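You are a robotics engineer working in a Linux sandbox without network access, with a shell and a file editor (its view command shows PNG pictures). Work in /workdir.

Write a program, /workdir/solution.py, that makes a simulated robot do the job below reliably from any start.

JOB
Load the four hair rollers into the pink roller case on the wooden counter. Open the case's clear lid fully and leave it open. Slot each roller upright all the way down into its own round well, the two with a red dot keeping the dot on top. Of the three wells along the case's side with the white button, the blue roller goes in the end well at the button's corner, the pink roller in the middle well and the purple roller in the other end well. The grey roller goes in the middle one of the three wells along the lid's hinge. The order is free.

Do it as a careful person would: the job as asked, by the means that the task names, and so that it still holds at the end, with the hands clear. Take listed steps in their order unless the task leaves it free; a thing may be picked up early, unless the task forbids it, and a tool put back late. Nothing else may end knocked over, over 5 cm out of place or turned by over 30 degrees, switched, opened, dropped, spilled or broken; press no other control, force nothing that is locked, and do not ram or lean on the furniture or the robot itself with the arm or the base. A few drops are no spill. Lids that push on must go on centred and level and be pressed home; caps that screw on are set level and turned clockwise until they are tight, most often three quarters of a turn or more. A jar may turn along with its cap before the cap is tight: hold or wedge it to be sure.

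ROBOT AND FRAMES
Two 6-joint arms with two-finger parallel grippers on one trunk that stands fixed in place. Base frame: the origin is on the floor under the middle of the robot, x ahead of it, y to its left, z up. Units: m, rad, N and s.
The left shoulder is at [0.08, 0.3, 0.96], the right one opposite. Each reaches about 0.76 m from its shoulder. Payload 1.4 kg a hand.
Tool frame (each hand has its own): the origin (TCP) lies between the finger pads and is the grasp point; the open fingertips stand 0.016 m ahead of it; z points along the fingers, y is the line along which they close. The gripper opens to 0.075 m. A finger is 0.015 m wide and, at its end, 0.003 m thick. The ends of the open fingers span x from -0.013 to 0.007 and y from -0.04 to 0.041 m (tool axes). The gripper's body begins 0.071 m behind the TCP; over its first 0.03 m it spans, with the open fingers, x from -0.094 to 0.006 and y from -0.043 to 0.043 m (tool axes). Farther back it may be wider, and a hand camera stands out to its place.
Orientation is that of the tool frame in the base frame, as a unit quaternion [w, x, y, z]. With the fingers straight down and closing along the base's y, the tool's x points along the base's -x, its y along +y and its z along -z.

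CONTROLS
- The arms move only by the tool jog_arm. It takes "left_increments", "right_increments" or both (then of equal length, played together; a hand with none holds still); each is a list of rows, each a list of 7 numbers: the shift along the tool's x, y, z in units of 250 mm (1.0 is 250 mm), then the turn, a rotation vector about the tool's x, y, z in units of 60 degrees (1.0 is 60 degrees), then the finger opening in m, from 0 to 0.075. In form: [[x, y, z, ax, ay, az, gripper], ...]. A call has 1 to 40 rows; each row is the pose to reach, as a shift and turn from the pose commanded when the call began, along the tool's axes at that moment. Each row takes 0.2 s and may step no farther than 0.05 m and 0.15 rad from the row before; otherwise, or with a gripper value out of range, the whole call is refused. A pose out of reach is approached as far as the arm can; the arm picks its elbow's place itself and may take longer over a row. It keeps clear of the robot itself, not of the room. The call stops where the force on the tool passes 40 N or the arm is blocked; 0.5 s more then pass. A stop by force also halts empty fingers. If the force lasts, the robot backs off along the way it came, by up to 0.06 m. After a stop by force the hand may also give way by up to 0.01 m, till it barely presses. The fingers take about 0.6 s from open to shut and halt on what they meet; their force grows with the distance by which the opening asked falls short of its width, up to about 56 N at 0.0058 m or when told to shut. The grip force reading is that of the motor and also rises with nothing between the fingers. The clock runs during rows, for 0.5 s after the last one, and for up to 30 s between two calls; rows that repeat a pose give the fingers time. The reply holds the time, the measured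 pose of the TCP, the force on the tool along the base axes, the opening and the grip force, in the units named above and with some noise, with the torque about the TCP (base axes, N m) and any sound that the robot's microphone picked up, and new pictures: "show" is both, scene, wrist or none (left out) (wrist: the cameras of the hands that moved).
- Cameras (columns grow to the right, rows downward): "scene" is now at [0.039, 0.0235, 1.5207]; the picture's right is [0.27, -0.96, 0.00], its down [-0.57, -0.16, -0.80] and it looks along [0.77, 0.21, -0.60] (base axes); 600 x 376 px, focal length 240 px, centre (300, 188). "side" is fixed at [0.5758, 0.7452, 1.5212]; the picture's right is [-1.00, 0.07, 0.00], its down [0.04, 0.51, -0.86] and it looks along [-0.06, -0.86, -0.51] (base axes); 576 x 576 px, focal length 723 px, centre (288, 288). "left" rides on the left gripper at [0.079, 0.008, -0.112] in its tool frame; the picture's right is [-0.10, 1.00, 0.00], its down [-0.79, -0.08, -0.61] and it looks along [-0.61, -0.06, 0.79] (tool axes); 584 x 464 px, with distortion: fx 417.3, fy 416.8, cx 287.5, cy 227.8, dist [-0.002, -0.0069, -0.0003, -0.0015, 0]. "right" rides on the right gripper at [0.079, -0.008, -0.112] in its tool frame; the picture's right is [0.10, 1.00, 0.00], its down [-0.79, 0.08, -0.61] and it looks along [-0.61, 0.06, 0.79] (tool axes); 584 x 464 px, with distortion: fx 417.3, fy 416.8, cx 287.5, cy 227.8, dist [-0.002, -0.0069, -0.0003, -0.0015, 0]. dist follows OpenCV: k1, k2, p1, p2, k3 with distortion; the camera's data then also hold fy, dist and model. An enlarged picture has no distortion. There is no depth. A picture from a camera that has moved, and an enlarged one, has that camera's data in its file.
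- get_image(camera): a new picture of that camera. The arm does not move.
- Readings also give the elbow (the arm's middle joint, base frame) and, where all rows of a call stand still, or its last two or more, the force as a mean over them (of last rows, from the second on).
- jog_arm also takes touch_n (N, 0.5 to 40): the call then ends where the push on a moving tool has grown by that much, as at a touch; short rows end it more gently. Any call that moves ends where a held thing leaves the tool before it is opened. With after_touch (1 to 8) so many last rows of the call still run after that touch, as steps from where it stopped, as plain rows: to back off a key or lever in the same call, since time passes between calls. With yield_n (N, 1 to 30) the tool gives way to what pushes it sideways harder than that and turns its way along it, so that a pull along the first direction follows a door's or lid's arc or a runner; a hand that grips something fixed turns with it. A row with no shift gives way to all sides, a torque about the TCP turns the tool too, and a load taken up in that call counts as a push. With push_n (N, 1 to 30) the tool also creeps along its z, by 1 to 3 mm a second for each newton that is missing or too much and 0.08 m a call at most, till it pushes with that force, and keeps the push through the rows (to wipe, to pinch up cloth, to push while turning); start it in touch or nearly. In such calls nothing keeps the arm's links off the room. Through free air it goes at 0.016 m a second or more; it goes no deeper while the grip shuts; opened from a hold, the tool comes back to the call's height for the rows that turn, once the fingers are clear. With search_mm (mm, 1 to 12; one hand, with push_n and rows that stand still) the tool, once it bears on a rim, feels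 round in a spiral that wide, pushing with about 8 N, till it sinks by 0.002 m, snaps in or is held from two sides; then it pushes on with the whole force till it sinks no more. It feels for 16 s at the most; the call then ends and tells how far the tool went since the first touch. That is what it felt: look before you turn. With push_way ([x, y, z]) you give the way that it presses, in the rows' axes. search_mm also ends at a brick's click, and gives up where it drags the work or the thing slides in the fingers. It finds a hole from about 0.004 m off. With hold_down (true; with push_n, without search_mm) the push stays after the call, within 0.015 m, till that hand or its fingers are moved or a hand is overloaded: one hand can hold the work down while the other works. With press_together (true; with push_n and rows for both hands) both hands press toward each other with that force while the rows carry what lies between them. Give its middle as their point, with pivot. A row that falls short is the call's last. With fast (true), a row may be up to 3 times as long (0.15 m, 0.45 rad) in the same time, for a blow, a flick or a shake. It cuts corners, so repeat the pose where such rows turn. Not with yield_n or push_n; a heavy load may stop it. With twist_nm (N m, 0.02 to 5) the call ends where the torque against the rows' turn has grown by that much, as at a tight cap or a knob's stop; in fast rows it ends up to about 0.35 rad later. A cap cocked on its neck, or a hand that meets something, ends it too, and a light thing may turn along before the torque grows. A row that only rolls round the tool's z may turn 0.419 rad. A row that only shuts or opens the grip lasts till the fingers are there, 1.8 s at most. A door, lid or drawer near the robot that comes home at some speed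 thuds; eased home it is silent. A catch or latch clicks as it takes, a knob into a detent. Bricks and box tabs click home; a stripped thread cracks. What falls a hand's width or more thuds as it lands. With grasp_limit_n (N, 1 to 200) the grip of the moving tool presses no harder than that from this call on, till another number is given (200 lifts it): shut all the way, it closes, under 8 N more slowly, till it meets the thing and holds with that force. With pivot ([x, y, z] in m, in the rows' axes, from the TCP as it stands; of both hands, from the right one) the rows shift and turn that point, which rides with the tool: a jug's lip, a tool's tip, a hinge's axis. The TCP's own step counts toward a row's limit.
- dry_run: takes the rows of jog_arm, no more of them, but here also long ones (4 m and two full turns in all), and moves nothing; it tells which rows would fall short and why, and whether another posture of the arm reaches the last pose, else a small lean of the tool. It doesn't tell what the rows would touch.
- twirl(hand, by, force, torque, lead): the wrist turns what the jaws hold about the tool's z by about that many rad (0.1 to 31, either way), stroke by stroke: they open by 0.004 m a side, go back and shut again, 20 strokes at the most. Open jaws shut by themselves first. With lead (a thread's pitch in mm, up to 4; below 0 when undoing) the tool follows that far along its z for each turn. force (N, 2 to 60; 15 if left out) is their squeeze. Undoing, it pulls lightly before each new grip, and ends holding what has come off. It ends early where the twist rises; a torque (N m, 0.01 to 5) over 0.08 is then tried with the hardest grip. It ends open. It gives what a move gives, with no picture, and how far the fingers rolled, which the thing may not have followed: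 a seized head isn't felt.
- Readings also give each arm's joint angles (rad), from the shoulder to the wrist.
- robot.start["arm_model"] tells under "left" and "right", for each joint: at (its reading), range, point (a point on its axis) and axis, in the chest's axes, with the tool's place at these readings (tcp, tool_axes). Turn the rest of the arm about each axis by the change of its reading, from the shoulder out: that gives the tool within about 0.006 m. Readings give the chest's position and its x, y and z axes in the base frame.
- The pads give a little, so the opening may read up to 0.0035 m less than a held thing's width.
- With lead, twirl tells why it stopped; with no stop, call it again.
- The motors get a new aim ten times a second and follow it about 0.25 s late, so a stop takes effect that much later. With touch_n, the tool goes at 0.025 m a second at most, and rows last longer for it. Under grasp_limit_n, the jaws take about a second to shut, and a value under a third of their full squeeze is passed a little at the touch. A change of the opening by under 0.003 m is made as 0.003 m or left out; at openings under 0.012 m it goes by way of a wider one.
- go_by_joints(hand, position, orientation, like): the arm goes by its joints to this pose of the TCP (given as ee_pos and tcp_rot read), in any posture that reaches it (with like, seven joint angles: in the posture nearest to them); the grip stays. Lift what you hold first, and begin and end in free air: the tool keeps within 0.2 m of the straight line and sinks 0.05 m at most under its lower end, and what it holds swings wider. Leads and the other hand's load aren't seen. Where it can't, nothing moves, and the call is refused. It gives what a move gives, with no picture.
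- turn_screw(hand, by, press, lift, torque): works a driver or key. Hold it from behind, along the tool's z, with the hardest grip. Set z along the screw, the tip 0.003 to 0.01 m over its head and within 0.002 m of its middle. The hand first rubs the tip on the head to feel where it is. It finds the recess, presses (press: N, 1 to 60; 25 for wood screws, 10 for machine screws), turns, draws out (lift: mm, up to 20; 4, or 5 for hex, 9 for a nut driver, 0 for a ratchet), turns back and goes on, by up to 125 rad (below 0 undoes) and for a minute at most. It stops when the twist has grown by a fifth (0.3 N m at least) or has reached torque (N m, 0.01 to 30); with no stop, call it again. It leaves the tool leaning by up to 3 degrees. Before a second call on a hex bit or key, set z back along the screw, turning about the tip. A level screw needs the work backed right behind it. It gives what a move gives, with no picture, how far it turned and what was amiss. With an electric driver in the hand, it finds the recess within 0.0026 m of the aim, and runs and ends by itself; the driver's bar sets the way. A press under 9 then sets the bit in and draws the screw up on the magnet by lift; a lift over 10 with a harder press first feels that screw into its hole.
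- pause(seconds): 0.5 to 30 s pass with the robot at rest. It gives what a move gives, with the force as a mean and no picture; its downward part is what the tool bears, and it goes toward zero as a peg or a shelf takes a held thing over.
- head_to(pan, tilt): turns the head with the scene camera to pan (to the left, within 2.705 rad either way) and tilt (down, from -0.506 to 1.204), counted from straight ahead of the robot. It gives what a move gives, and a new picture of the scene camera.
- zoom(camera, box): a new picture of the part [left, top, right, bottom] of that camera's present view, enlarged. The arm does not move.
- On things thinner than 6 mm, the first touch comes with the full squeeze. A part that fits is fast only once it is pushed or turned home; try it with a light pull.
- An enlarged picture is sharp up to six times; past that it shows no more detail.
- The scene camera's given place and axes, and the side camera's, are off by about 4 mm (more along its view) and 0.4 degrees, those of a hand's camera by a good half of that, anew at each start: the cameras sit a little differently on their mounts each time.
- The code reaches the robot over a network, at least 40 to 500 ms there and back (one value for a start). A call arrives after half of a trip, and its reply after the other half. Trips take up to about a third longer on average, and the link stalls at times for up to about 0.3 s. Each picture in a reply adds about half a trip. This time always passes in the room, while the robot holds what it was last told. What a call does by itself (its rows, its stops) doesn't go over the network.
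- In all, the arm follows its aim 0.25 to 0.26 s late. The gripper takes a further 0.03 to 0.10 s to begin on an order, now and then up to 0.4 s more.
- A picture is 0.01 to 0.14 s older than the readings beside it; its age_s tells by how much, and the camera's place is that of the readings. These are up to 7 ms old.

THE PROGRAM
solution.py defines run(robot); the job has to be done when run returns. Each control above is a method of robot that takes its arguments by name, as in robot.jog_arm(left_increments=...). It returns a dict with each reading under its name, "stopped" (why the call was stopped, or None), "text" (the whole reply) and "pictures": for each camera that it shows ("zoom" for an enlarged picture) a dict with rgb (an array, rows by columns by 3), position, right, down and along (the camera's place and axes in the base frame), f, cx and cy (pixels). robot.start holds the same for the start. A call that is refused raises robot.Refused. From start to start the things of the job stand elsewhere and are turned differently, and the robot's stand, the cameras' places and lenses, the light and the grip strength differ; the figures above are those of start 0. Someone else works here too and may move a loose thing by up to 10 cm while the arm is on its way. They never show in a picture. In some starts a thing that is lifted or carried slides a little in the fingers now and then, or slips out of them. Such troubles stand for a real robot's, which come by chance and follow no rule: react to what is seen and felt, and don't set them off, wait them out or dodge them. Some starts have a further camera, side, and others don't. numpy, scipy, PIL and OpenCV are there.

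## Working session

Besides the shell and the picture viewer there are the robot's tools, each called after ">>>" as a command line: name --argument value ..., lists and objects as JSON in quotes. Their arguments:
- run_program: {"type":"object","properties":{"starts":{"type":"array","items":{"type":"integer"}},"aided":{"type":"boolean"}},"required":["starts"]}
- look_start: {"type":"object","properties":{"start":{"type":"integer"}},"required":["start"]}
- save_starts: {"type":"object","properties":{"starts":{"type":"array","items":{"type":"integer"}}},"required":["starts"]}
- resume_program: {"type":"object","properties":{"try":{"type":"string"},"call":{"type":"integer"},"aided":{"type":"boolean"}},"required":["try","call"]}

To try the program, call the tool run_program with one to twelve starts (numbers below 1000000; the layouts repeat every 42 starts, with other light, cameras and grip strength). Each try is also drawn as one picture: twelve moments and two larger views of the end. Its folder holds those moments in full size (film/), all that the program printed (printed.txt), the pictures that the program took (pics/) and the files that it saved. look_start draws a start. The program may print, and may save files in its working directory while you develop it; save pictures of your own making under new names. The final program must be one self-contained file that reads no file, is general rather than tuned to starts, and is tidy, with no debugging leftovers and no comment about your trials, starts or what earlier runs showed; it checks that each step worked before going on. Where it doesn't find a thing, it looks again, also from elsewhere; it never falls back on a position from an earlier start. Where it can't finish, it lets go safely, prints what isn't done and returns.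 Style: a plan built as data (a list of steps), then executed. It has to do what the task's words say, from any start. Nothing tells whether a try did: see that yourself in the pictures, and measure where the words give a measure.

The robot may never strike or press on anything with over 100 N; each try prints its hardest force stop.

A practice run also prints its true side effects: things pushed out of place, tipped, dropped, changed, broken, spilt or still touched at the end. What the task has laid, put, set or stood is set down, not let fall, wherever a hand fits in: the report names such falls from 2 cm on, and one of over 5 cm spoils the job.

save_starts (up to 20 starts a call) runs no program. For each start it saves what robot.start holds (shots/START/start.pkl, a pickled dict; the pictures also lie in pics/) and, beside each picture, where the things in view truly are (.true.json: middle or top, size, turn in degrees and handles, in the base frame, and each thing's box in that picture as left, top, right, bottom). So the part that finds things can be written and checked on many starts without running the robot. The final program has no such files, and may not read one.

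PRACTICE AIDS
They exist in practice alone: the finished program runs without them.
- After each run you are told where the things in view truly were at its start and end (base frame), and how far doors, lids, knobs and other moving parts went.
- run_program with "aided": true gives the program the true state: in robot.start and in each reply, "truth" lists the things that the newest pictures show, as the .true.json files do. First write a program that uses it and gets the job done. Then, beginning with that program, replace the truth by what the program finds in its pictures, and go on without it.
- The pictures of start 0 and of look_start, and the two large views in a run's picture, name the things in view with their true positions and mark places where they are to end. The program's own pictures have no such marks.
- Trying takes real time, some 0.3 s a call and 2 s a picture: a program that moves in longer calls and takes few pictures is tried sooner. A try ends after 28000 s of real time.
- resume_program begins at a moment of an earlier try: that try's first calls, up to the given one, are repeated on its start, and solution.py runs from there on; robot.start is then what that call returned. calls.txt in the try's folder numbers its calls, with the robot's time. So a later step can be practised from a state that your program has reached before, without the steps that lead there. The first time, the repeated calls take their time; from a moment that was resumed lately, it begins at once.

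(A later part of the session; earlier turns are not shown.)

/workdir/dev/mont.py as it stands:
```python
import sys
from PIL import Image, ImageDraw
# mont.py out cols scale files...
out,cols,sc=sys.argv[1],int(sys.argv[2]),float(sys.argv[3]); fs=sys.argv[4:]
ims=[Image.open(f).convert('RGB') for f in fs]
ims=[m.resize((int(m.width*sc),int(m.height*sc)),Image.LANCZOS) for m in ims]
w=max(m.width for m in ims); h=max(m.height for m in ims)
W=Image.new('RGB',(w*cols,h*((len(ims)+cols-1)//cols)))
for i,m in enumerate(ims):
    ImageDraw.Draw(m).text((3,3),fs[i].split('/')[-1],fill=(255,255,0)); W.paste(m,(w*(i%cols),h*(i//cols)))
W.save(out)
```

```bash
cd /workdir && grep -v "see_held\|swing\|standing\|seated?" runs/014_start2/out.txt | cut -c1-170 | sed -n 1,230p
```

```text
[6] survey [0.709 -0.011 0.845] -0.004 0.983 lid 0.500 0.747 edge 0.479 
[6] PLAN ((calibrate left None) (calibrate right None)) 
[6] STEP calibrate left None  
[8] fix 0.865 [11.4 2.0 10.4] 
[10] fix 0.885 [-1.6 0.3 3.8] 
[12] fix 0.649 [1.7 0.4 1.9] 
[14] fix 0.816 [1.6 1.0 2.3] 
[14] errors [1.2 5.8 10.0 11.6 -28.7 -9.7 3.2 7.0 -1.2 9.9 -6.4 0.9 -1.9 -1.2 1.0 -1.6 0.7] 
[18] survey [0.709 -0.011 0.845] -0.004 0.983 lid 0.500 0.744 edge 0.479 
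[18] STEP calibrate right None  
[20] fix 0.882 [5.6 3.1 11.6] 
[22] fix 0.885 [-2.2 1.7 -0.5] 
[24] fix 0.684 [1.3 -0.6 1.1] 
[26] fix 0.872 [0.9 -0.8 2.0] 
[26] errors [8.1 0.1 9.3 11.2 20.5 -31.3 1.6 1.2 -4.0 -5.1 -5.6 1.6 1.1 0.4 -1.3 -3.1 -0.6] 
[30] survey [0.709 -0.011 0.845] -0.004 0.972 lid 0.500 0.747 edge 0.479 
[30] PLAN ((hook_lid right None) (push_lid right None) (seat right grey) (seat left purple) (seat right pink) (seat right blue)) 
[30] STEP hook_lid right None (12 58 90) 
[34] see_case 0.729 [-1.057 0.437 1.016] [0.176 -0.076 -0.178] 
[50] survey [0.709 -0.011 0.845] -0.004 0.976 lid 73.0 0.812 edge 0.479 
[50] STEP push_lid right None  
[60] survey [0.709 -0.011 0.845] -0.005 0.986 lid 105.0 0.781 edge 0.479 
[60] PLAN ((seat right blue) (seat left purple)) 
[60] STEP seat right blue  
[64] see_loose blue 0.991 [4.0 -0.2 -0.1] 
[67] see_loose blue 0.982 [-0.9 -0.6 1.3] 
[68] gap 0.033 
[70] azimuth 1.1 4.2 
[72] see_case 0.656 [-0.183 0.943 -0.088] [0.112 -0.089 -0.057] 
[72] foot [-74.0 20.1 46.6]  err [1.3 -0.6 1.2] tilt 10
[74] see_case 0.681 [1.1 1.4 1.5] [0.097 -0.226 -0.032] 
[74] foot [3.6 1.1 37.2] base -0.979 wrist -0.218  err [1.202 -0.131 0.559] tilt 10
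[75] foot [2.0 0.7 21.6] dip 
[76] foot [-0.1 0.0 18.2] draw 
[77] foot [-4.5 0.7 14.2] draw 
[78] foot [-8.2 0.7 10.2] draw 
[79] foot [5.0 -3.1 14.5] entered  err [1.0 -1.5 -0.6] tilt 26
[81] foot [-12.7 3.2 24.3] floor 
[82] foot [-8.7 3.7 9.1] floor 
[83] foot [-8.1 3.7 8.7] floor 
[89] survey [0.709 -0.011 0.845] -0.005 0.812 lid 105.0 0.790 edge 0.479 
[89] PLAN ((seat left purple)) 
[89] STEP seat left purple  
[93] see_loose purple 0.938 [-0.604 -1.138 -0.242] 
[96] see_loose purple 0.964 [-0.127 0.035 0.234] 
[97] gap 0.034 
[99] azimuth 0.745 -5.9 
[101] see_case 0.455 [0.389 0.362 1.027] [-0.093 -0.089 0.091] 
[101] foot [-75.3 -19.4 44.6]  err [1.9 0.2 0.4] tilt 9
[103] see_case 0.604 [1.3 -1.3 1.0] [-0.119 -0.208 0.265] 
[103] foot [-10.4 0.6 39.7] base -0.086 wrist -7.7  err [0.613 0.173 0.415] tilt 9
[105] see_case 0.542 [1.5 -1.3 1.4] [-0.192 -0.311 0.140] 
[105] foot [0.6 -0.2 28.1] base -0.264 wrist -1.6  err [0.912 -0.246 0.623] tilt 10
[107] see_case 0.556 [1.5 -1.3 1.4] [-0.158 -0.314 0.231] 
[107] foot [5.5 -0.3 32.6] base -0.008 wrist 0.932  err [0.759 0.022 1.058] tilt 12
[107] foot [5.5 -0.3 32.6] TRIAL 0 0  err [0.759 0.022 1.058] tilt 12
[108] foot [6.2 -0.3 27.2] dip 
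[109] foot [6.1 0.5 22.5] dip 
[110] foot [5.0 0.6 21.6] draw 
[111] foot [2.2 0.8 20.5] draw 
[112] foot [-4.3 0.7 14.1] draw 
[113] foot [-5.8 0.4 13.1] draw 
[114] foot [-3.8 0.5 14.0] entered  err [-2.7 0.8 -0.4] tilt 15
[114] RESULT purple 0 0 True 
[116] see_case 0.545 [1.9 0.3 2.6] [-0.196 -0.480 0.428] 
[116] foot [8.7 0.3 43.2] base 0.896 wrist 2.2  err [0.729 -0.035 1.011] tilt 16
[118] see_case 0.562 [1.4 0.3 2.2] [-0.214 -0.317 0.304] 
[118] foot [5.6 0.7 41.1] base 1.1 wrist 0.669  err [0.442 -0.822 1.012] tilt 15
[119] foot [4.9 -2.1 40.3] TRIAL 0 3 
[120] foot [4.0 -3.5 23.6] dip 
[121] foot [1.1 -2.9 21.8] draw 
[122] foot [-0.7 -2.3 20.0] draw 
[123] foot [-2.5 -1.9 19.2] draw 
[124] foot [-4.3 -1.9 19.0] draw 
[125] foot [-1.6 -1.2 19.7] entered  err [-1.7 -1.3 -1.4] tilt 17
[125] RESULT purple 0 3 False 
[127] see_case 0.611 [3.9 -0.2 2.6] [0.030 -0.314 0.365] 
[127] foot [-5.2 -0.2 44.5] base -0.350 wrist -4.4  err [-0.188 -0.655 0.680] tilt 13
[129] see_case 0.576 [3.5 -0.9 2.4] [0.062 -0.230 0.318] 
[129] foot [6.9 0.1 34.4] base 0.479 wrist 1.4  err [0.418 -0.242 0.321] tilt 15
[130] foot [6.8 2.6 31.9] TRIAL 0 -3 
[131] foot [7.5 2.8 23.6] dip 
[132] foot [0.7 1.6 16.5] draw 
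[133] foot [-0.3 1.3 19.7] draw 
[134] foot [-5.9 1.5 13.4] draw 
[135] foot [-6.6 1.9 13.8] entered  err [-7.1 0.9 -0.8] tilt 12
[135] RESULT purple 0 -3 True 
[137] see_case 0.628 [-1.0 1.8 2.6] [-0.1 -0.2 1.6] 
[137] foot [-8.7 0.0 39.9] base -0.316 wrist -5.7  err [0.315 0.056 0.259] tilt 12
[139] see_case 0.424 [-1.4 2.0 2.5] [0.0 -0.0 2.0] 
[139] foot [6.7 -1.3 61.4] base -0.720 wrist 0.742  err [0.797 -0.048 0.174] tilt 16
[140] foot [6.8 -5.0 53.8] TRIAL 0 5 
[141] foot [10.2 -5.3 24.4] dip 
[142] foot [2.5 -4.0 23.3] draw 
[143] foot [-0.1 -1.7 19.6] draw 
[144] foot [-3.3 -2.7 13.9] draw 
[145] foot [-3.4 -2.5 14.0] entered  err [-4.5 -2.6 -1.7] tilt 12
[145] RESULT purple 0 5 True 
[147] see_case 0.628 [-5.5 4.3 1.5] [0.0 -0.1 3.1] 
[147] foot [-9.5 2.0 42.3] base 1.9 wrist -6.1  err [-0.715 0.305 0.669] tilt 12
[149] see_case 0.587 [-5.5 3.5 1.5] [0.1 -0.2 3.2] 
[149] foot [5.6 -0.6 32.3] base -0.345 wrist 0.789  err [0.325 -0.318 0.294] tilt 14
[150] foot [6.8 4.4 32.3] TRIAL 0 -5 
[151] foot [8.7 4.0 23.8] dip 
[152] foot [3.4 2.2 20.7] draw 
[153] foot [0.5 2.3 17.8] draw 
[154] foot [0.1 2.3 14.2] draw 
[155] foot [-13.5 2.6 12.1] draw 
[156] foot [-14.7 2.7 12.7] entered  err [-14.8 3.7 -0.7] tilt 9
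[156] RESULT purple 0 -5 True 
[158] see_case 0.576 [-15.8 9.6 2.7] [-0.2 -0.3 5.0] 
[158] foot [4.5 1.9 35.6] base 2.2 wrist 0.177  err [0.059 0.299 0.899] tilt 12
[160] see_case 0.597 [-16.3 9.8 2.3] [-0.1 -0.2 5.1] 
[160] foot [5.1 0.5 37.9] base 0.835 wrist 0.404  err [0.656 0.970 0.209] tilt 12
[161] foot [11.2 0.2 32.0] TRIAL 3 0 
[162] foot [12.8 -0.1 28.3] dip 
[163] foot [13.3 0.4 23.3] dip 
[164] foot [6.9 0.6 20.6] draw 
[165] foot [0.8 0.9 16.2] draw 
[166] foot [0.3 1.0 12.0] draw 
[167] foot [-1.7 0.4 12.3] entered  err [-2.9 0.7 -1.0] tilt 8
[167] RESULT purple 3 0 True 
[169] see_case 0.594 [-16.2 11.1 2.2] [0.0 -0.3 5.3] 
[169] foot [4.6 -1.6 38.2] base -1.4 wrist 0.197  err [0.138 0.403 0.569] tilt 11
[171] see_case 0.601 [-16.2 11.2 2.3] [0.1 -0.3 5.5] 
[171] foot [5.0 -0.3 38.9] base 0.028 wrist 0.335  err [0.055 0.431 0.279] tilt 11
[172] foot [-2.8 0.3 36.0] TRIAL -3 0 
[173] foot [-4.2 0.4 24.0] dip 
[174] foot [-11.0 0.9 21.9] draw 
[175] foot [-18.2 1.5 21.5] draw 
[176] foot [-24.9 1.7 19.7] draw 
[177] foot [-28.2 1.9 19.5] draw 
[178] foot [-28.6 1.8 19.7] entered  err [-0.1 2.8 -2.2] tilt 4
[178] RESULT purple -3 0 False 
[180] see_case 0.587 [-17.4 10.5 3.0] [-0.2 -0.4 5.3] 
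[180] foot [5.5 2.3 43.6] base 2.8 wrist 0.441  err [0.562 0.111 0.990] tilt 11
[182] see_case 0.566 [-17.9 10.8 1.5] [-0.2 -0.4 5.3] 
[182] foot [5.5 1.0 45.6] base 1.5 wrist 0.383  err [0.833 0.102 0.893] tilt 12
[184] see_case 0.569 [-18.6 10.5 1.1] [-0.0 -0.2 5.3] 
[184] foot [6.7 0.0 49.0] base 0.583 wrist 0.835  err [0.170 -0.414 0.227] tilt 12
[185] foot [-7.4 0.1 46.1] TRIAL -5 0 
[186] foot [-6.5 0.3 23.6] dip 
[187] foot [-13.0 0.3 22.0] draw 
[188] foot [-20.2 0.9 20.7] draw 
[189] foot [-25.7 1.2 20.5] draw 
[190] foot [-31.5 1.5 20.1] draw 
[191] foot [-32.1 1.2 20.2] entered  err [0.1 4.1 -1.7] tilt 3
[191] RESULT purple -5 0 False 
[193] see_case 0.601 [-18.2 12.3 1.0] [0.0 -0.3 5.3] 
[193] foot [4.8 -3.5 36.2] base -3.5 wrist 0.332  err [-0.093 -0.228 0.647] tilt 11
[195] see_case 0.597 [-18.3 12.2 1.3] [0.1 -0.3 5.4] 
[195] foot [5.3 0.1 37.8] base 0.376 wrist 0.481  err [0.676 0.097 0.210] tilt 11
[196] foot [12.3 -3.3 36.2] TRIAL 3 3 
[197] foot [12.9 -5.3 23.1] dip 
[198] foot [8.8 -4.8 22.3] draw 
[199] foot [0.7 -3.2 20.3] draw 
[200] foot [-0.2 -2.9 17.4] draw 
[201] foot [-8.3 -3.2 9.1] draw 
[202] foot [-9.1 -3.5 9.2] entered  err [-10.5 -3.1 -1.0] tilt 7
[202] RESULT purple 3 3 True 
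[204] see_case 0.549 [-24.4 13.9 0.9] [-0.2 -0.2 7.5] 
[204] foot [13.5 3.9 42.9] base 5.0 wrist 3.8  err [-0.0 -1.7 0.3] tilt 11
[206] see_case 0.604 [-25.1 13.8 1.3] [-0.1 -0.2 7.5] 
[206] foot [3.3 1.1 34.6] base 1.4 wrist -0.297  err [0.372 -0.529 0.212] tilt 9
[208] see_case 0.604 [-25.2 13.3 1.3] [-0.1 -0.2 7.5] 
[208] foot [1.5 0.1 32.2] base 0.149 wrist -0.977  err [0.154 0.385 0.813] tilt 8
[209] foot [-4.5 1.7 45.8] TRIAL -3 -3 
[210] foot [-2.7 2.8 21.8] dip 
[211] foot [-4.5 3.2 21.8] draw 
[212] foot [-11.2 4.3 20.5] draw 
[213] foot [-16.9 4.8 20.1] draw 
[214] foot [-23.0 5.1 20.0] draw 
[215] foot [-24.7 4.6 20.1] entered  err [-0.1 3.4 -1.8] tilt 1
[215] RESULT purple -3 -3 False 
[217] see_case 0.601 [-25.2 14.5 1.4] [-0.0 -0.3 7.5] 
[217] foot [5.2 -1.6 33.0] base -1.5 wrist 0.577  err [-0.061 -0.053 0.425] tilt 10
[219] see_case 0.576 [-24.9 14.4 1.6] [-0.1 -0.3 7.5] 
[219] foot [6.0 0.5 36.1] base 0.840 wrist 0.859  err [-0.159 -0.667 0.495] tilt 11
[220] foot [5.8 -6.8 35.5] TRIAL 0 7 
[221] foot [5.2 -7.4 25.1] dip 
[222] foot [5.9 -7.5 24.0] dip 
[223] foot [2.6 -6.3 23.1] draw 
[224] foot [2.8 -6.2 22.9] draw 
[225] foot [-1.2 -5.3 22.2] draw 
[226] foot [-4.2 -5.0 21.2] draw 
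[227] foot [-2.6 -4.6 21.5] entered  err [-2.5 -3.6 -2.0] tilt 11
[227] RESULT purple 0 7 False 
[229] see_case 0.608 [-24.8 14.3 1.2] [-0.1 -0.3 7.5] 
[229] foot [5.4 -0.3 44.6] base 0.098 wrist 0.355  err [0.542 -0.792 0.915] tilt 12
[230] foot [3.5 -0.1 20.9] dip 
[231] foot [-0.2 0.1 19.0] draw 
[232] foot [-0.6 -0.1 17.2] draw 
[233] foot [-0.5 -0.1 13.4] draw 
[234] foot [-1.4 -0.3 13.6] entered  err [-2.3 -0.3 -0.8] tilt 9
[235] foot [-0.4 -1.3 10.5] floor 
[236] foot [1.6 -0.9 1.3] floor 
[236] foot [1.6 -0.9 1.3] floor 
[245] survey [0.681 0.005 0.845] 0.121 0.705 lid 105.0 0.847 edge 0.479 
[245] PLAN ((seat right grey) (seat right pink)) 
[245] STEP seat right grey  
[249] see_loose grey 0.830 [-1.8 -1.2 -0.7] 
[252] see_loose grey 0.634 [-1.013 0.277 0.906] 
[253] gap 0.034 
[255] azimuth 1.4 33.5 
[257] see_case 0.385 [-0.869 0.130 -0.735] [-0.099 0.258 0.086] 
[257] foot [-151.9 -1.2 44.1]  err [0.8 19.2 0.4] tilt 1
[259] see_case 0.420 [-0.1 2.2 1.0] [0.080 -0.175 0.290] 
[259] foot [-48.5 -0.2 36.0] base 1.9 wrist -30.4  err [0.4 5.6 1.2] tilt 1
[261] foot [3.8 0.2 35.2] base -0.096 wrist -0.070  err [-0.4 -0.5 1.6] tilt 11
[261] foot [3.8 0.2 35.2] TRIAL 0 0  err [-0.4 -0.5 1.6] tilt 11
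[262] foot [3.3 0.3 22.8] dip 
[263] foot [1.7 0.3 21.8] draw 
[264] foot [0.3 0.5 21.2] draw 
[265] foot [-2.4 0.6 18.0] draw 
[266] foot [-3.9 0.8 16.7] draw 
[267] foot [-0.9 1.0 17.0] entered  err [0.3 1.5 0.7] tilt 11
[267] RESULT grey 0 0 False 
[269] see_case 0.434 [0.1 3.3 2.5] [0.315 -0.095 0.600] 
[269] foot [-42.4 2.8 39.6] base -1.2 wrist -26.8  err [-0.1 5.9 1.6] tilt 5
[271] foot [3.5 0.8 39.4] base -0.690 wrist -0.392  err [-0.550 -0.295 0.377] tilt 15
[272] foot [3.6 0.8 39.2] TRIAL 0 3 
[273] foot [3.5 1.6 24.9] dip 
[274] foot [-0.7 0.3 19.7] draw 
[275] foot [-1.6 0.1 18.9] draw 
[276] foot [-2.9 -0.1 17.1] draw 
[277] foot [-3.8 -0.2 16.8] draw 
[278] foot [-2.0 -0.1 16.6] entered  err [-0.112 1.087 -0.960] tilt 14
[278] RESULT grey 0 3 False 
[280] see_case 0.438 [0.8 1.7 2.7] [0.076 -0.202 0.276] 
[280] foot [-29.9 2.5 33.7] base -1.3 wrist -18.5  err [0.5 4.4 0.6] tilt 7
```

View /workdir/runs/014_start2/film.png

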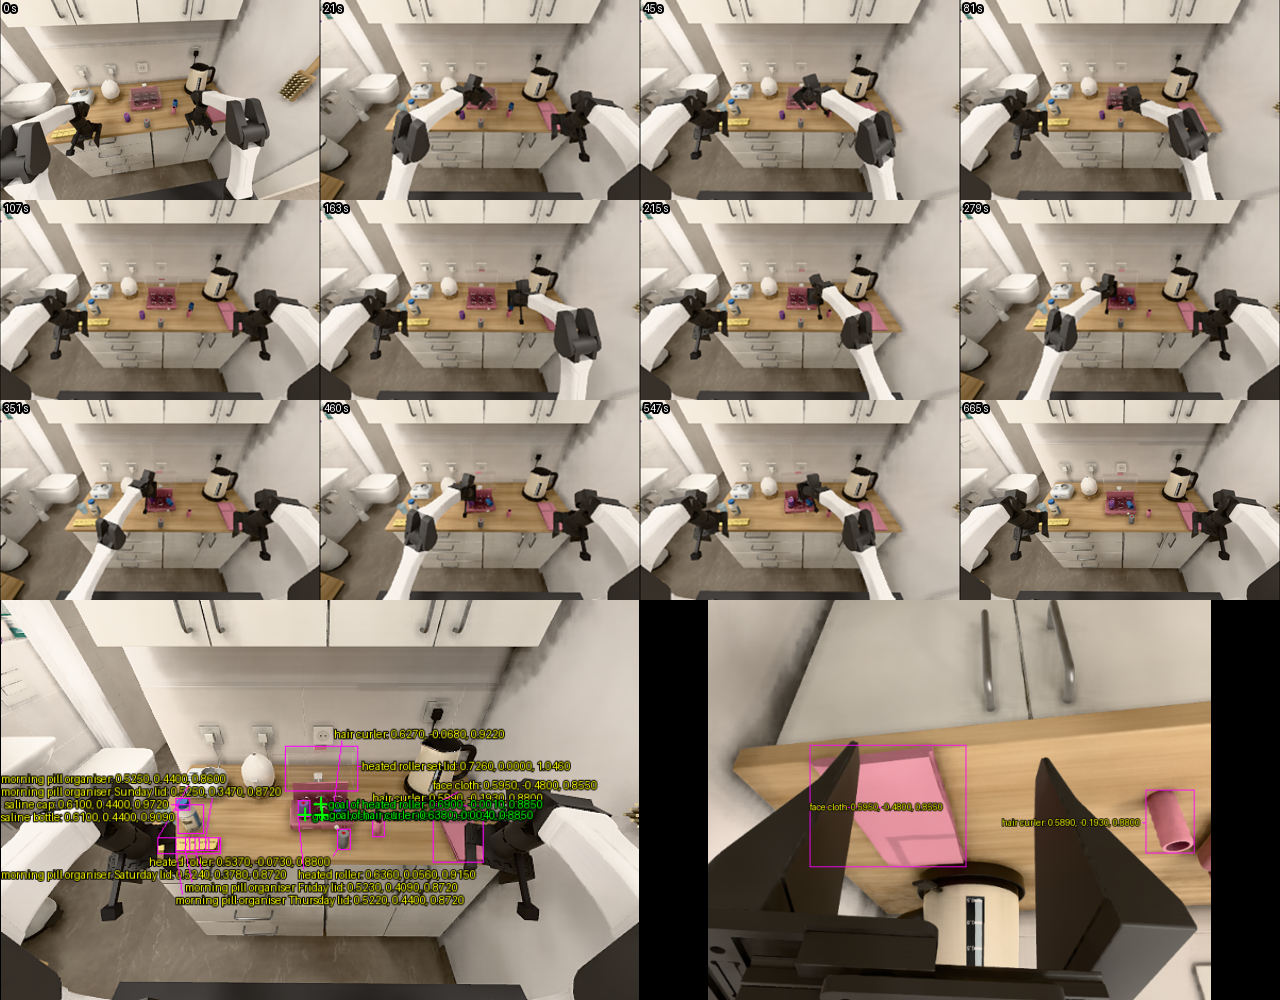

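```bash
cd /workdir && grep "standing\|seated?\|PLAN\|FAILED\|RESULT grey" runs/014_start2/out.txt | cut -c1-150 | sed -n 14,70p; ls runs/014_start2/pics | grep zoom | grep png | head -40
```

```text
[30] PLAN ((hook_lid right None) (push_lid right None) (seat right grey) (seat left purple) (seat right pink) (seat right blue)) 
[50] seated? grey 0.052 0.079 0.591 0.460 [0.000 -0.001 0.000] 
[50] standing grey 0.857 ([0.509 -0.003 0.876] 1.000) 
[50] seated? pink 0.517 0.444 0.588 0.536 [0.010 -0.006 0.000] 
[50] standing pink 0.810 ([0.588 -0.193 0.876] 1.000) 
[50] seated? blue 0.000 0.000 0.692 0.622 [0.000 0.000 0.000] 
[50] standing blue 0.627 ([0.647 -0.218 0.875] 1.000) 
[50] seated? purple 0.000 0.000 0.715 0.649 [0.000 0.000 0.000] 
[50] standing purple 0.989 ([0.573 0.119 0.875] 1.000) 
[60] seated? grey 0.034 0.068 0.584 0.456 [0.001 -0.002 0.000] 
[60] standing grey 0.854 ([0.508 -0.003 0.876] 1.000) 
[60] seated? pink 0.500 0.370 0.721 0.573 [-0.003 -0.000 0.000] 
[60] seated? blue 0.000 0.000 0.643 0.593 [0.000 0.000 0.000] 
[60] standing blue 0.638 ([0.647 -0.218 0.875] 1.000) 
[60] seated? purple 0.000 0.000 0.708 0.614 [0.000 0.000 0.000] 
[60] standing purple 0.990 ([0.573 0.119 0.875] 1.000) 
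[60] PLAN ((seat right blue) (seat left purple)) 
[89] seated? grey 0.034 0.064 0.577 0.452 [-0.001 -0.001 0.000] 
[89] standing grey 0.857 ([0.508 -0.003 0.876] 1.000) 
[89] seated? pink 0.483 0.368 0.594 0.603 [-0.001 -0.006 -0.000] 
[89] seated? blue 0.276 0.209 0.547 -0.178 [0.000 0.002 0.000] 
[89] standing blue 0.000 None 
[89] seated? purple 0.000 0.000 0.691 0.613 [0.000 0.000 0.000] 
[89] standing purple 0.989 ([0.574 0.119 0.875] 1.000) 
[89] PLAN ((seat left purple)) 
[245] seated? grey 0.034 0.086 0.629 0.464 [0.001 -0.001 0.000] 
[245] standing grey 0.891 ([0.508 -0.003 0.876] 1.000) 
[245] seated? pink 0.500 0.478 0.517 0.517 [0.012 -0.001 0.000] 
[245] standing pink 0.685 ([0.588 -0.193 0.875] 1.000) 
[245] seated? blue 0.362 0.644 0.206 -0.755 [-0.014 0.003 -0.000] 
[245] standing blue 0.000 None 
[245] seated? purple 0.931 0.977 0.912 1.4 [0.001 -0.000 0.000] 
[245] PLAN ((seat right grey) (seat right pink)) 
[267] RESULT grey 0 0 False 
[278] RESULT grey 0 3 False 
[289] RESULT grey 0 -3 True 
[299] RESULT grey 0 5 False 
[307] RESULT grey 0 -5 True 
[317] RESULT grey 3 0 True 
[321] FAILED the wells were not seen 
[331] seated? grey 0.034 0.068 0.627 0.466 [0.001 -0.001 0.000] 
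[331] standing grey 0.876 ([0.537 -0.073 0.875] 1.000) 
[331] seated? pink 0.483 0.605 0.771 0.556 [0.001 0.000 -0.000] 
[331] seated? blue 0.586 0.696 0.289 -0.761 [-0.013 0.004 -0.000] 
[331] standing blue 0.000 None 
[331] seated? purple 0.845 0.956 0.888 1.4 [0.001 -0.000 0.000] 
[331] PLAN () 
005_zoom.png
006_zoom.png
007_zoom.png
021_zoom.png
023_zoom.png
037_zoom.png
039_zoom.png
042_zoom.png
064_zoom.png
066_zoom.png
078_zoom.png
079_zoom.png
082_zoom.png
112_zoom.png
113_zoom.png
116_zoom.png
279_zoom.png
281_zoom.png
282_zoom.png
283_zoom.png
285_zoom.png
373_zoom.png
374_zoom.png
```

```bash
cd /workdir && ls runs/014_start2/pics | grep zoom | grep png | tail -4; python dev/mont.py view/m.png 2 1.3 runs/014_start2/pics/078_zoom.png runs/014_start2/pics/112_zoom.png runs/014_start2/pics/279_zoom.png runs/014_start2/pics/373_zoom.png
```

```text
283_zoom.png
285_zoom.png
373_zoom.png
374_zoom.png
```

View /workdir/view/m.png

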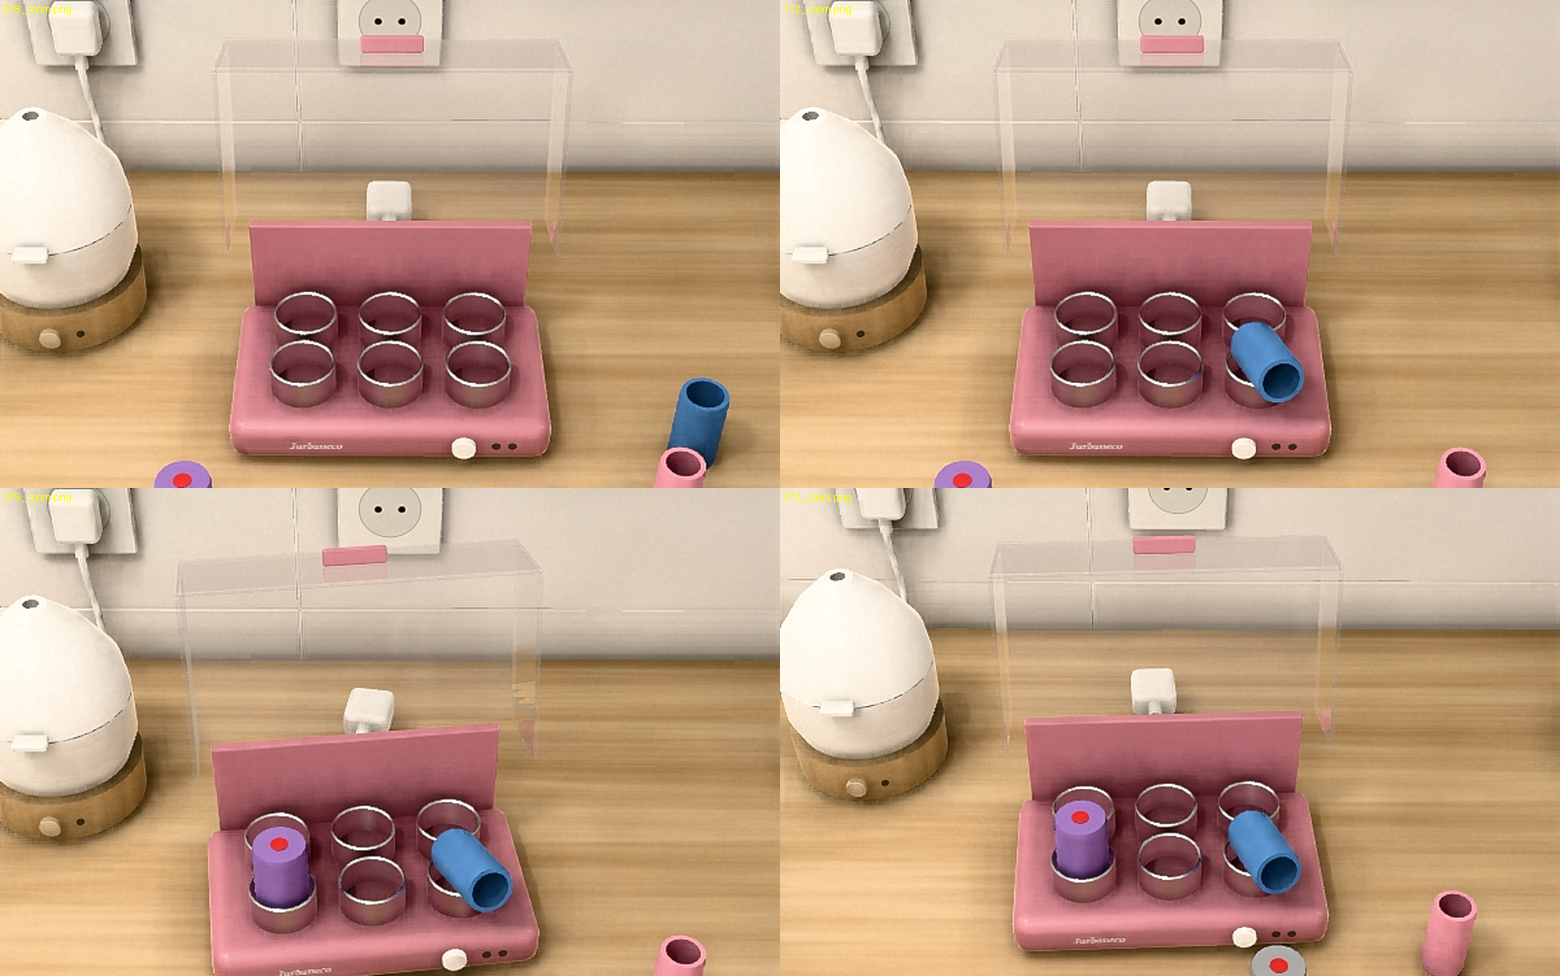

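```bash
cd /workdir && cat dev/mkexp.py dev/exp1.py dev/t19.py; sed -n 255,262p runs/014_start2/calls.txt | cut -c1-150; grep "foot\|RESULT\|FAILED\|see_case" runs/014_start2/out.txt | tail -32 | cut -c1-120
```

```text
exec(open('dev/lib.py').read())
start,log,notes=pickle.load(open('runs/008_start0/log.pkl','rb'))
_,tr=track('runs/008_start0'); r=[r for r in tr['left'][1] if r['i']==73][0]
st={k:v for k,v in start.items() if k not in('truth','pictures','text')}
st['pictures']={'left':{k:(v if k!='rgb' else np.zeros((4,4,3),np.uint8)) for k,v in start['pictures']['left'].items()}}
err=np.array([-6.5,4.7,13.1,52.0,-32.4,61.6,19.1,5.4,-3.6,9.4,-9.0,-2.1,-0.249,2.3,2.3,-3.6,-0.360])/1000
last={k:v for k,v in log[72][2].items() if k.startswith('left')}
blob=pickle.dumps((st,err,last,(r['cmd'].p,r['cmd'].R)),2)
src=''.join(open(f'src/{n}.py').read() for n in('a_head','b_arm','c_pic','d_plan'))
open('solution.py','w').write(src+f'\nimport pickle\nSTART,ERR,LAST,CMD=pickle.loads({blob!r})\n'+open(sys.argv[1]).read())
def run(robot):
    global RELAX,GAIN
    import pickle
    ROWS=[]
    class R:
        start=START
        def jog_arm(s,**k):
            o=robot.jog_arm(**k); ROWS.append((k,o['text'])); return o
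    h=Hand(R(),'left'); h.errors=ERR; h.note(LAST); h.restart(); h.command=Pose(*CMD)
    h.trailing=h.joints.copy(); h.opening=0.0
    held=grasp(74,0).inverse(); out=[]
    rng=np.random.default_rng(0)
    well=np.array([.741,-.010,.848+RIM+.03+.024]); az=-16.5
    rad=heading(h.azimuth_to(well)); tan=np.cross(UP,rad)
    def go(tag,pose,step):
        st=None
        try: h.move(pose,step=step)
        except Failed as e: st=str(e)
        tr=[r['centre'] for r in robot.get_image(camera='left')['truth'] if r['name']=='heated roller'] if st else None
        f=(h.pose@held).out(-.03*UP)-(pose@held).out(-.03*UP)
        out.append((tag,np.array([f@rad,f@tan,f[2]])*1000,h.joints,h.trailing,h.model.solve(h.command)[0],h.spare_reach(pose),h.drift,st,tr,h.pose.p,pose.p,ROWS[-1]))
        pickle.dump(out,open('exp.pkl','wb'))
    for trial in range(24):
        v=trial%2; RELAX=v==1; st=0.004; back=(0.005,0.013,0.03)[trial//8]; v+=10*(trial//8)
        o=rng.normal(0,.0015,3)*[.6,1,0]; o=o[0]*rad+o[1]*tan-back*rad
        top=upright(held,well+.016*UP-back*rad,az)
        go((v,0),Pose(top.p-.045*rad+.005*UP,turn(np.radians(10)*tan)@top.R),0.012)
        go((v,1),upright(held,well+.016*UP+o,az),0.008)
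        o=o+rng.normal(0,.001)*tan+rng.normal(0,.001)*rad
        for k,z in enumerate((.010,.004,-.002,-.010)):
            go((v,2+k),upright(held,well+z*UP+o,az),st)
import pickle,sys,numpy as np
np.set_printoptions(precision=1,suppress=True,linewidth=220)
o=pickle.load(open(sys.argv[1]+'/exp.pkl','rb'))
for i in range(0,len(o),6):
    print(o[i][0][0],' '.join('%+5.1f%+5.1f%+6.1f%s|'%(*r[1],'!' if r[7] else ' ') for r in o[i:i+6]),'drift',o[i+5][6][:3]*1000,'spare %.1f'%(o[i+1][5]*1000))
print()
for r in o[:14]+[r for r in o if r[7]]:
    print(r[0],'q-cmd',(r[2]-r[4])*1000,'trail-cmd',(r[3]-r[4])*1000,'rows',len(r[11][0]['left_increments']),None if r[8] is None else (np.array(r[8][0])-r[9])*1000,r[7])
255 518.4 s get_image
256 521.0 s jog_arm
257 521.4 s get_image
258 525.9 s jog_arm
259 526.2 s get_image
260 531.0 s jog_arm
261 531.3 s get_image
262 533.5 s jog_arm
[293] foot [5.7 0.4 29.1] base -0.454 wrist 1.2  err [0.074 -0.060 1.291] tilt 12
[294] foot [5.3 4.5 23.5] TRIAL 0 5 
[295] foot [-1.1 4.4 19.4] draw 
[296] foot [-3.7 4.3 24.0] draw 
[297] foot [-5.7 4.1 21.8] draw 
[298] foot [-13.6 3.6 17.2] draw 
[299] foot [-13.6 3.6 17.2] entered  err [-11.4 6.3 -1.0] tilt 13
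[299] RESULT grey 0 5 False 
[301] see_case 0.271 [-8.0 -1.3 3.0] [0.5 -0.2 -1.8] 
[301] foot [1.8 -0.1 40.7] base 0.268 wrist -1.2  err [-0.1 1.4 0.8] tilt 15
[302] foot [2.2 -4.6 52.5] TRIAL 0 -5 
[303] foot [8.4 -5.0 24.1] dip 
[304] foot [0.7 -2.5 19.0] draw 
[305] foot [0.0 -2.1 14.2] draw 
[306] foot [-5.2 -2.5 13.4] draw 
[307] foot [-5.2 -2.5 13.4] entered  err [-5.8 -0.9 -1.0] tilt 12
[307] RESULT grey 0 -5 True 
[309] see_case 0.201 [-13.2 -3.9 2.4] [0.4 0.3 -3.0] 
[309] foot [-1.6 1.8 49.3] base -1.5 wrist -3.1  err [0.1 1.7 0.5] tilt 14
[311] see_case 0.375 [-11.9 -3.7 1.9] [0.3 -0.2 -3.4] 
[311] foot [4.5 0.2 23.9] base -0.206 wrist 0.679  err [-1.162 -0.318 1.128] tilt 14
[312] foot [12.6 -1.2 24.5] TRIAL 3 0 
[313] foot [8.0 -0.9 23.2] draw 
[314] foot [0.5 -0.8 20.7] draw 
[315] foot [-0.6 -0.7 15.1] draw 
[316] foot [-4.1 -0.6 14.2] draw 
[317] foot [-6.0 -1.0 14.0] entered  err [-6.8 -0.5 -0.4] tilt 11
[317] RESULT grey 3 0 True 
[319] see_case 0.330 [-15.0 -4.1 2.7] [0.4 -0.1 -4.0] 
[319] foot [-1.1 0.2 38.0] base 0.008 wrist -2.5  err [-0.2 1.0 1.4] tilt 12
[321] see_case 0.118 [-19.0 -7.4 4.4] [0.3 0.7 -4.0] 
[321] FAILED the wells were not seen 
```

```bash
cd /workdir && for r in 008_start0 013_start0 013_start1 013_start2; do echo == $r; grep "STEP seat\|STEP set\|see_held\|FAILED\| gap" runs/$r/out.txt | awk '/STEP/{print; n=0; next} /FAILED/{print;next} {n++; if(n<=4) print}' | cut -c1-100; done; python - <<'E'
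import pickle
s,log,n=pickle.load(open('/workdir/runs/013_start0/log.pkl','rb'))
for i in (160,161,162,163):
    n,k,o=log[i]; print(i+1,n,len(k.get('left_increments',[])),o.get('text','')[:420].replace('\n',' | '))
E
```

```text
== 008_start0
[62] STEP seat left grey  
[70] gap 0.034 
[72] see_held 0.634 [17.6 -0.219 7.7] 72.7 
[74] see_held 0.866 [17.7 -0.221 7.6] 72.8 
[76] see_held 0.759 [17.7 -0.243 7.3] 73.6 
[107] FAILED the grey roller did not go into its well 
[117] STEP seat left grey  
[125] gap 0.034 
[127] see_held 0.795 [17.9 -0.434 9.3] 74.1 
[129] see_held 0.839 [17.9 -0.443 9.2] 74.2 
[131] see_held 0.812 [18.0 -0.481 9.1] 74.7 
[162] FAILED the grey roller did not go into its well 
[172] STEP seat left grey  
[180] gap 0.034 
[182] see_held 0.768 [15.4 -0.650 8.9] 74.1 
[184] see_held 0.839 [15.5 -0.625 8.5] 74.2 
[186] see_held 0.839 [15.7 -0.616 8.6] 74.7 
[217] FAILED the grey roller did not go into its well 
[227] STEP seat left grey  
[235] gap 0.035 
[237] see_held 0.759 [14.1 -0.651 8.7] 73.7 
[239] see_held 0.866 [14.3 -0.620 8.0] 73.5 
[241] see_held 0.714 [14.2 -0.597 7.8] 78.3 
[272] FAILED the grey roller did not go into its well 
[282] STEP seat left grey  
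[291] gap 0.034 
[293] see_held 0.795 [17.2 -0.528 10.0] 73.5 
[295] see_held 0.848 [17.4 -0.493 9.7] 73.8 
[297] see_held 0.714 [17.7 -0.490 9.3] 75.2 
[328] FAILED the grey roller did not go into its well 
[338] STEP seat left grey  
[346] gap 0.034 
[348] see_held 0.759 [17.7 -0.579 7.8] 74.6 
[350] see_held 0.839 [17.8 -0.510 7.3] 74.3 
[352] see_held 0.679 [18.1 -0.475 6.9] 72.9 
[383] FAILED the grey roller did not go into its well 
[393] STEP seat left grey  
[401] gap 0.035 
[403] see_held 0.750 [17.6 -0.478 9.6] 74.2 
[405] see_held 0.812 [17.8 -0.407 8.9] 74.3 
[407] see_held 0.821 [17.6 -0.444 9.0] 74.1 
[438] FAILED the grey roller did not go into its well 
[448] STEP seat right blue  
[456] gap 0.032 
[458] see_held 0.893 [18.6 0.027 11.1] 63.0 
[460] see_held 0.911 [18.6 0.038 11.1] 62.9 
[462] see_held 0.866 [18.6 0.004 11.0] 62.6 
[474] STEP seat left grey  
[482] gap 0.035 
[484] see_held 0.777 [17.4 -0.564 10.2] 71.8 
[486] see_held 0.875 [17.5 -0.437 9.5] 71.3 
[488] see_held 0.634 [17.9 -0.488 9.4] 70.1 
[504] STEP seat left pink  
[512] gap 0.029 
[514] see_held 0.973 [15.4 -0.377 12.9] 62.1 
[516] see_held 0.973 [15.4 -0.365 12.8] 62.1 
[518] see_held 0.929 [15.5 -0.372 12.8] 62.5 
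[530] STEP seat left purple  
[538] gap 0.035 
[540] see_held 0.938 [16.9 -0.431 11.7] 60.1 
[542] see_held 0.946 [16.9 -0.433 11.6] 60.3 
[544] see_held 0.848 [17.0 -0.435 11.6] 60.3 
[575] FAILED the purple roller did not go into its well 
[585] STEP seat left purple  
[593] gap 0.035 
[595] see_held 0.955 [18.0 -0.490 13.1] 60.1 
[597] see_held 0.911 [18.1 -0.470 13.0] 60.2 
[599] see_held 0.857 [18.1 -0.468 13.0] 60.3 
== 013_start0
[60] STEP seat left grey  
[68] gap 0.034 
[70] see_held 0.679 [15.0 -0.248 8.2] 74.0 
[72] see_held 0.714 [15.0 -0.251 8.1] 72.7 
[74] see_held 0.830 [15.1 -0.276 8.2] 75.7 
[117] FAILED the grey roller did not go into its well 
[127] STEP seat left grey  
[135] gap 0.034 
[137] see_held 0.741 [12.7 -0.471 8.4] 74.1 
[139] see_held 0.839 [12.8 -0.474 8.0] 76.3 
[141] see_held 0.911 [12.7 -0.497 8.2] 74.9 
[154] STEP seat left purple  
[162] gap 0.035 
[163] FAILED the left arm stopped short (stopped in row 6 (left hand): the held thing left the tool;
[167] STEP seat right blue  
[175] gap 0.032 
[177] see_held 0.911 [18.5 0.648 12.6] 60.4 
[179] see_held 0.893 [18.6 0.602 12.3] 59.9 
[181] see_held 0.902 [18.6 0.609 12.3] 60.0 
[226] STEP seat left pink  
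[234] gap 0.029 
[236] see_held 0.955 [13.5 -0.250 14.3] 62.3 
[238] see_held 0.973 [13.6 -0.253 14.2] 62.2 
[240] see_held 0.938 [13.6 -0.271 14.2] 62.0 
== 013_start1
[30] STEP set_aside right pink  
[39] gap 0.027 
[41] see_held 0.938 [13.0 0.575 12.7] 53.2 
[43] see_held 0.955 [12.9 0.617 12.9] 53.5 
[80] STEP seat right blue  
[88] gap 0.032 
[90] see_held 0.938 [17.8 0.873 12.9] 60.1 
[92] see_held 0.893 [17.8 0.885 12.8] 60.2 
[94] see_held 0.920 [17.8 0.851 13.0] 60.7 
[110] STEP seat left purple  
[118] gap 0.035 
[120] see_held 0.946 [13.1 -0.336 12.0] 61.6 
[122] see_held 0.946 [13.1 -0.326 12.0] 61.6 
[124] see_held 0.964 [13.1 -0.329 12.0] 61.4 
[167] FAILED the purple roller did not go into its well 
[177] STEP seat left purple  
[185] gap 0.035 
[187] see_held 0.973 [15.1 -0.359 12.2] 62.1 
[189] see_held 0.929 [15.2 -0.361 12.2] 62.3 
[191] see_held 0.857 [15.3 -0.350 12.0] 61.9 
[241] FAILED the purple roller did not go into its well 
[251] STEP seat left purple  
[259] gap 0.035 
[261] see_held 0.955 [17.4 -0.298 11.2] 62.5 
[263] see_held 0.938 [17.4 -0.317 11.2] 62.5 
[265] see_held 0.946 [17.4 -0.314 11.2] 62.5 
[309] FAILED the purple roller did not go into its well 
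[319] STEP seat left grey  
[328] gap 0.034 
[330] see_held 0.705 [14.2 -0.228 9.0] 77.3 
[332] see_held 0.625 [14.8 -0.150 7.7] 79.6 
[334] FAILED the wells were not seen 
[337] see_held 0.634 [14.1 -0.241 8.8] 77.7 
[344] STEP seat left grey  
[353] gap 0.035 
[355] see_held 0.652 [14.2 -0.413 11.1] 79.2 
[357] see_held 0.679 [14.4 -0.444 10.6] 77.6 
[359] see_held 0.750 [14.3 -0.405 10.7] 79.3 
[373] STEP seat left pink  
[381] gap 0.029 
[383] see_held 0.982 [17.8 -0.289 10.0] 72.1 
[385] see_held 0.893 [18.0 -0.268 9.8] 71.1 
[387] see_held 0.911 [17.9 -0.298 9.9] 72.1 
[411] STEP seat left purple  
[419] gap 0.035 
[421] see_held 0.964 [16.2 -0.332 11.7] 62.3 
[423] see_held 0.946 [16.2 -0.316 11.6] 62.1 
[425] see_held 0.902 [16.3 -0.291 11.7] 62.9 
== 013_start2
[60] STEP seat right blue  
[68] gap 0.031 
[70] see_held 0.741 [14.7 -0.101 11.5] 58.9 
[72] see_held 0.777 [14.7 0.086 11.6] 59.3 
[74] see_held 0.732 [14.7 -0.014 11.4] 58.5 
[91] STEP seat left purple  
[99] gap 0.034 
[101] see_held 0.964 [16.1 -0.844 12.6] 59.5 
[103] see_held 0.964 [16.1 -0.845 12.5] 59.7 
[105] see_held 0.955 [16.1 -0.834 12.6] 59.7 
[159] FAILED the purple roller did not go into its well 
[169] STEP seat left grey  
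[177] gap 0.035 
[179] see_held 0.714 [18.4 -0.859 8.0] 76.6 
[181] see_held 0.679 [18.5 -0.829 7.6] 77.0 
[183] see_held 0.795 [18.9 -0.813 6.3] 76.8 
[192] FAILED the wells were not seen 
[202] STEP seat left grey  
[210] gap 0.035 
[212] see_held 0.768 [15.9 -1.0 7.8] 75.8 
[214] see_held 0.732 [15.9 -1.0 7.3] 75.4 
[216] see_held 0.848 [15.8 -1.0 7.5] 75.2 
[229] STEP seat right pink  
[237] gap 0.028 
[239] see_held 0.964 [17.3 0.153 10.8] 65.0 
[241] see_held 0.982 [17.3 0.138 10.8] 65.5 
[243] see_held 0.946 [17.3 0.165 10.8] 65.1 
[262] STEP seat left purple  
[270] gap 0.035 
[272] see_held 0.955 [17.2 -0.740 12.4] 59.6 
[274] see_held 0.946 [17.8 -0.873 11.6] 59.6 
[276] see_held 0.991 [17.8 -0.859 11.6] 59.7 
[330] FAILED the purple roller did not go into its well 
[340] STEP seat left purple  
[348] gap 0.035 
[350] see_held 0.955 [24.0 -0.811 16.6] 59.7 
[352] see_held 0.982 [24.0 -0.833 16.5] 59.5 
[354] see_held 0.973 [24.0 -0.812 16.5] 59.5 
[398] FAILED the purple roller did not go into its well 
[408] STEP seat left purple  
[416] gap 0.035 
[418] see_held 0.964 [19.4 -0.896 12.6] 60.3 
[420] see_held 0.920 [19.4 -0.882 12.5] 60.3 
[422] see_held 0.982 [19.4 -0.883 12.6] 60.5 
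[472] FAILED the purple roller did not go into its well 
[482] STEP seat left purple  
[490] gap 0.035 
[492] see_held 0.946 [17.0 -0.859 12.9] 59.5 
[494] see_held 0.955 [17.0 -0.850 13.0] 59.7 
[496] see_held 0.964 [17.0 -0.827 13.0] 59.6 
161 get_image 0 taken
162 jog_arm 3 time_s: 303.5 | left_ee_pos: [0.564, 0.1703, 0.917] | left_tcp_rot: [0.525, 0.101, 0.844, -0.038] | left_wrist_force: [-2.9, -0.9, 1.6] | left_mean force: [-3.07, 0.68, 0.64] | left_wrist_torque: [0.02, -0.04, 0.03] | left_finger_gap: 0.0352 | left_grip_force: 16.5 | left_joint angles: [0.278, 0.377, 0.0, 2.033, -0.375, 1.648, -0.009] | left_elbow: [0.1721, 0.2682, 1.206] | right_ee_pos: [0.3379, -0.3792, 0.9906] | right_tcp_rot: [0.15, 0
163 jog_arm 9 time_s: 306.3 | left_ee_pos: [0.5472, 0.1745, 0.9849] | left_tcp_rot: [0.527, 0.098, 0.844, -0.036] | left_wrist_force: [-2.7, 1.4, -0.2] | left_wrist_torque: [-0.01, -0.02, -0.08] | left_finger_gap: 0.0064 | left_grip_force: 0.0 | left_joint angles: [0.281, 0.197, 0.0, 1.97, -0.136, 1.658, -0.005] | left_elbow: [0.129, 0.28, 1.2191] | right_ee_pos: [0.338, -0.379, 0.9906] | right_tcp_rot: [0.151, 0.126, 0.98, -0.026] | right_wrist_force:
164 jog_arm 3 time_s: 307.5 | left_ee_pos: [0.5389, 0.1755, 0.9899] | left_tcp_rot: [0.527, 0.1, 0.843, -0.037] | left_wrist_force: [4.1, 0.1, 0.4] | left_wrist_torque: [-0.01, -0.04, -0.02] | left_finger_gap: 0.0 | left_grip_force: 5.3 | left_joint angles: [0.284, 0.159, 0.0, 1.995, -0.124, 1.658, -0.005] | left_elbow: [0.1189, 0.283, 1.2211] | right_ee_pos: [0.3379, -0.379, 0.9906] | right_tcp_rot: [0.15, 0.126, 0.98, -0.027] | right_wrist_force: [-0
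```

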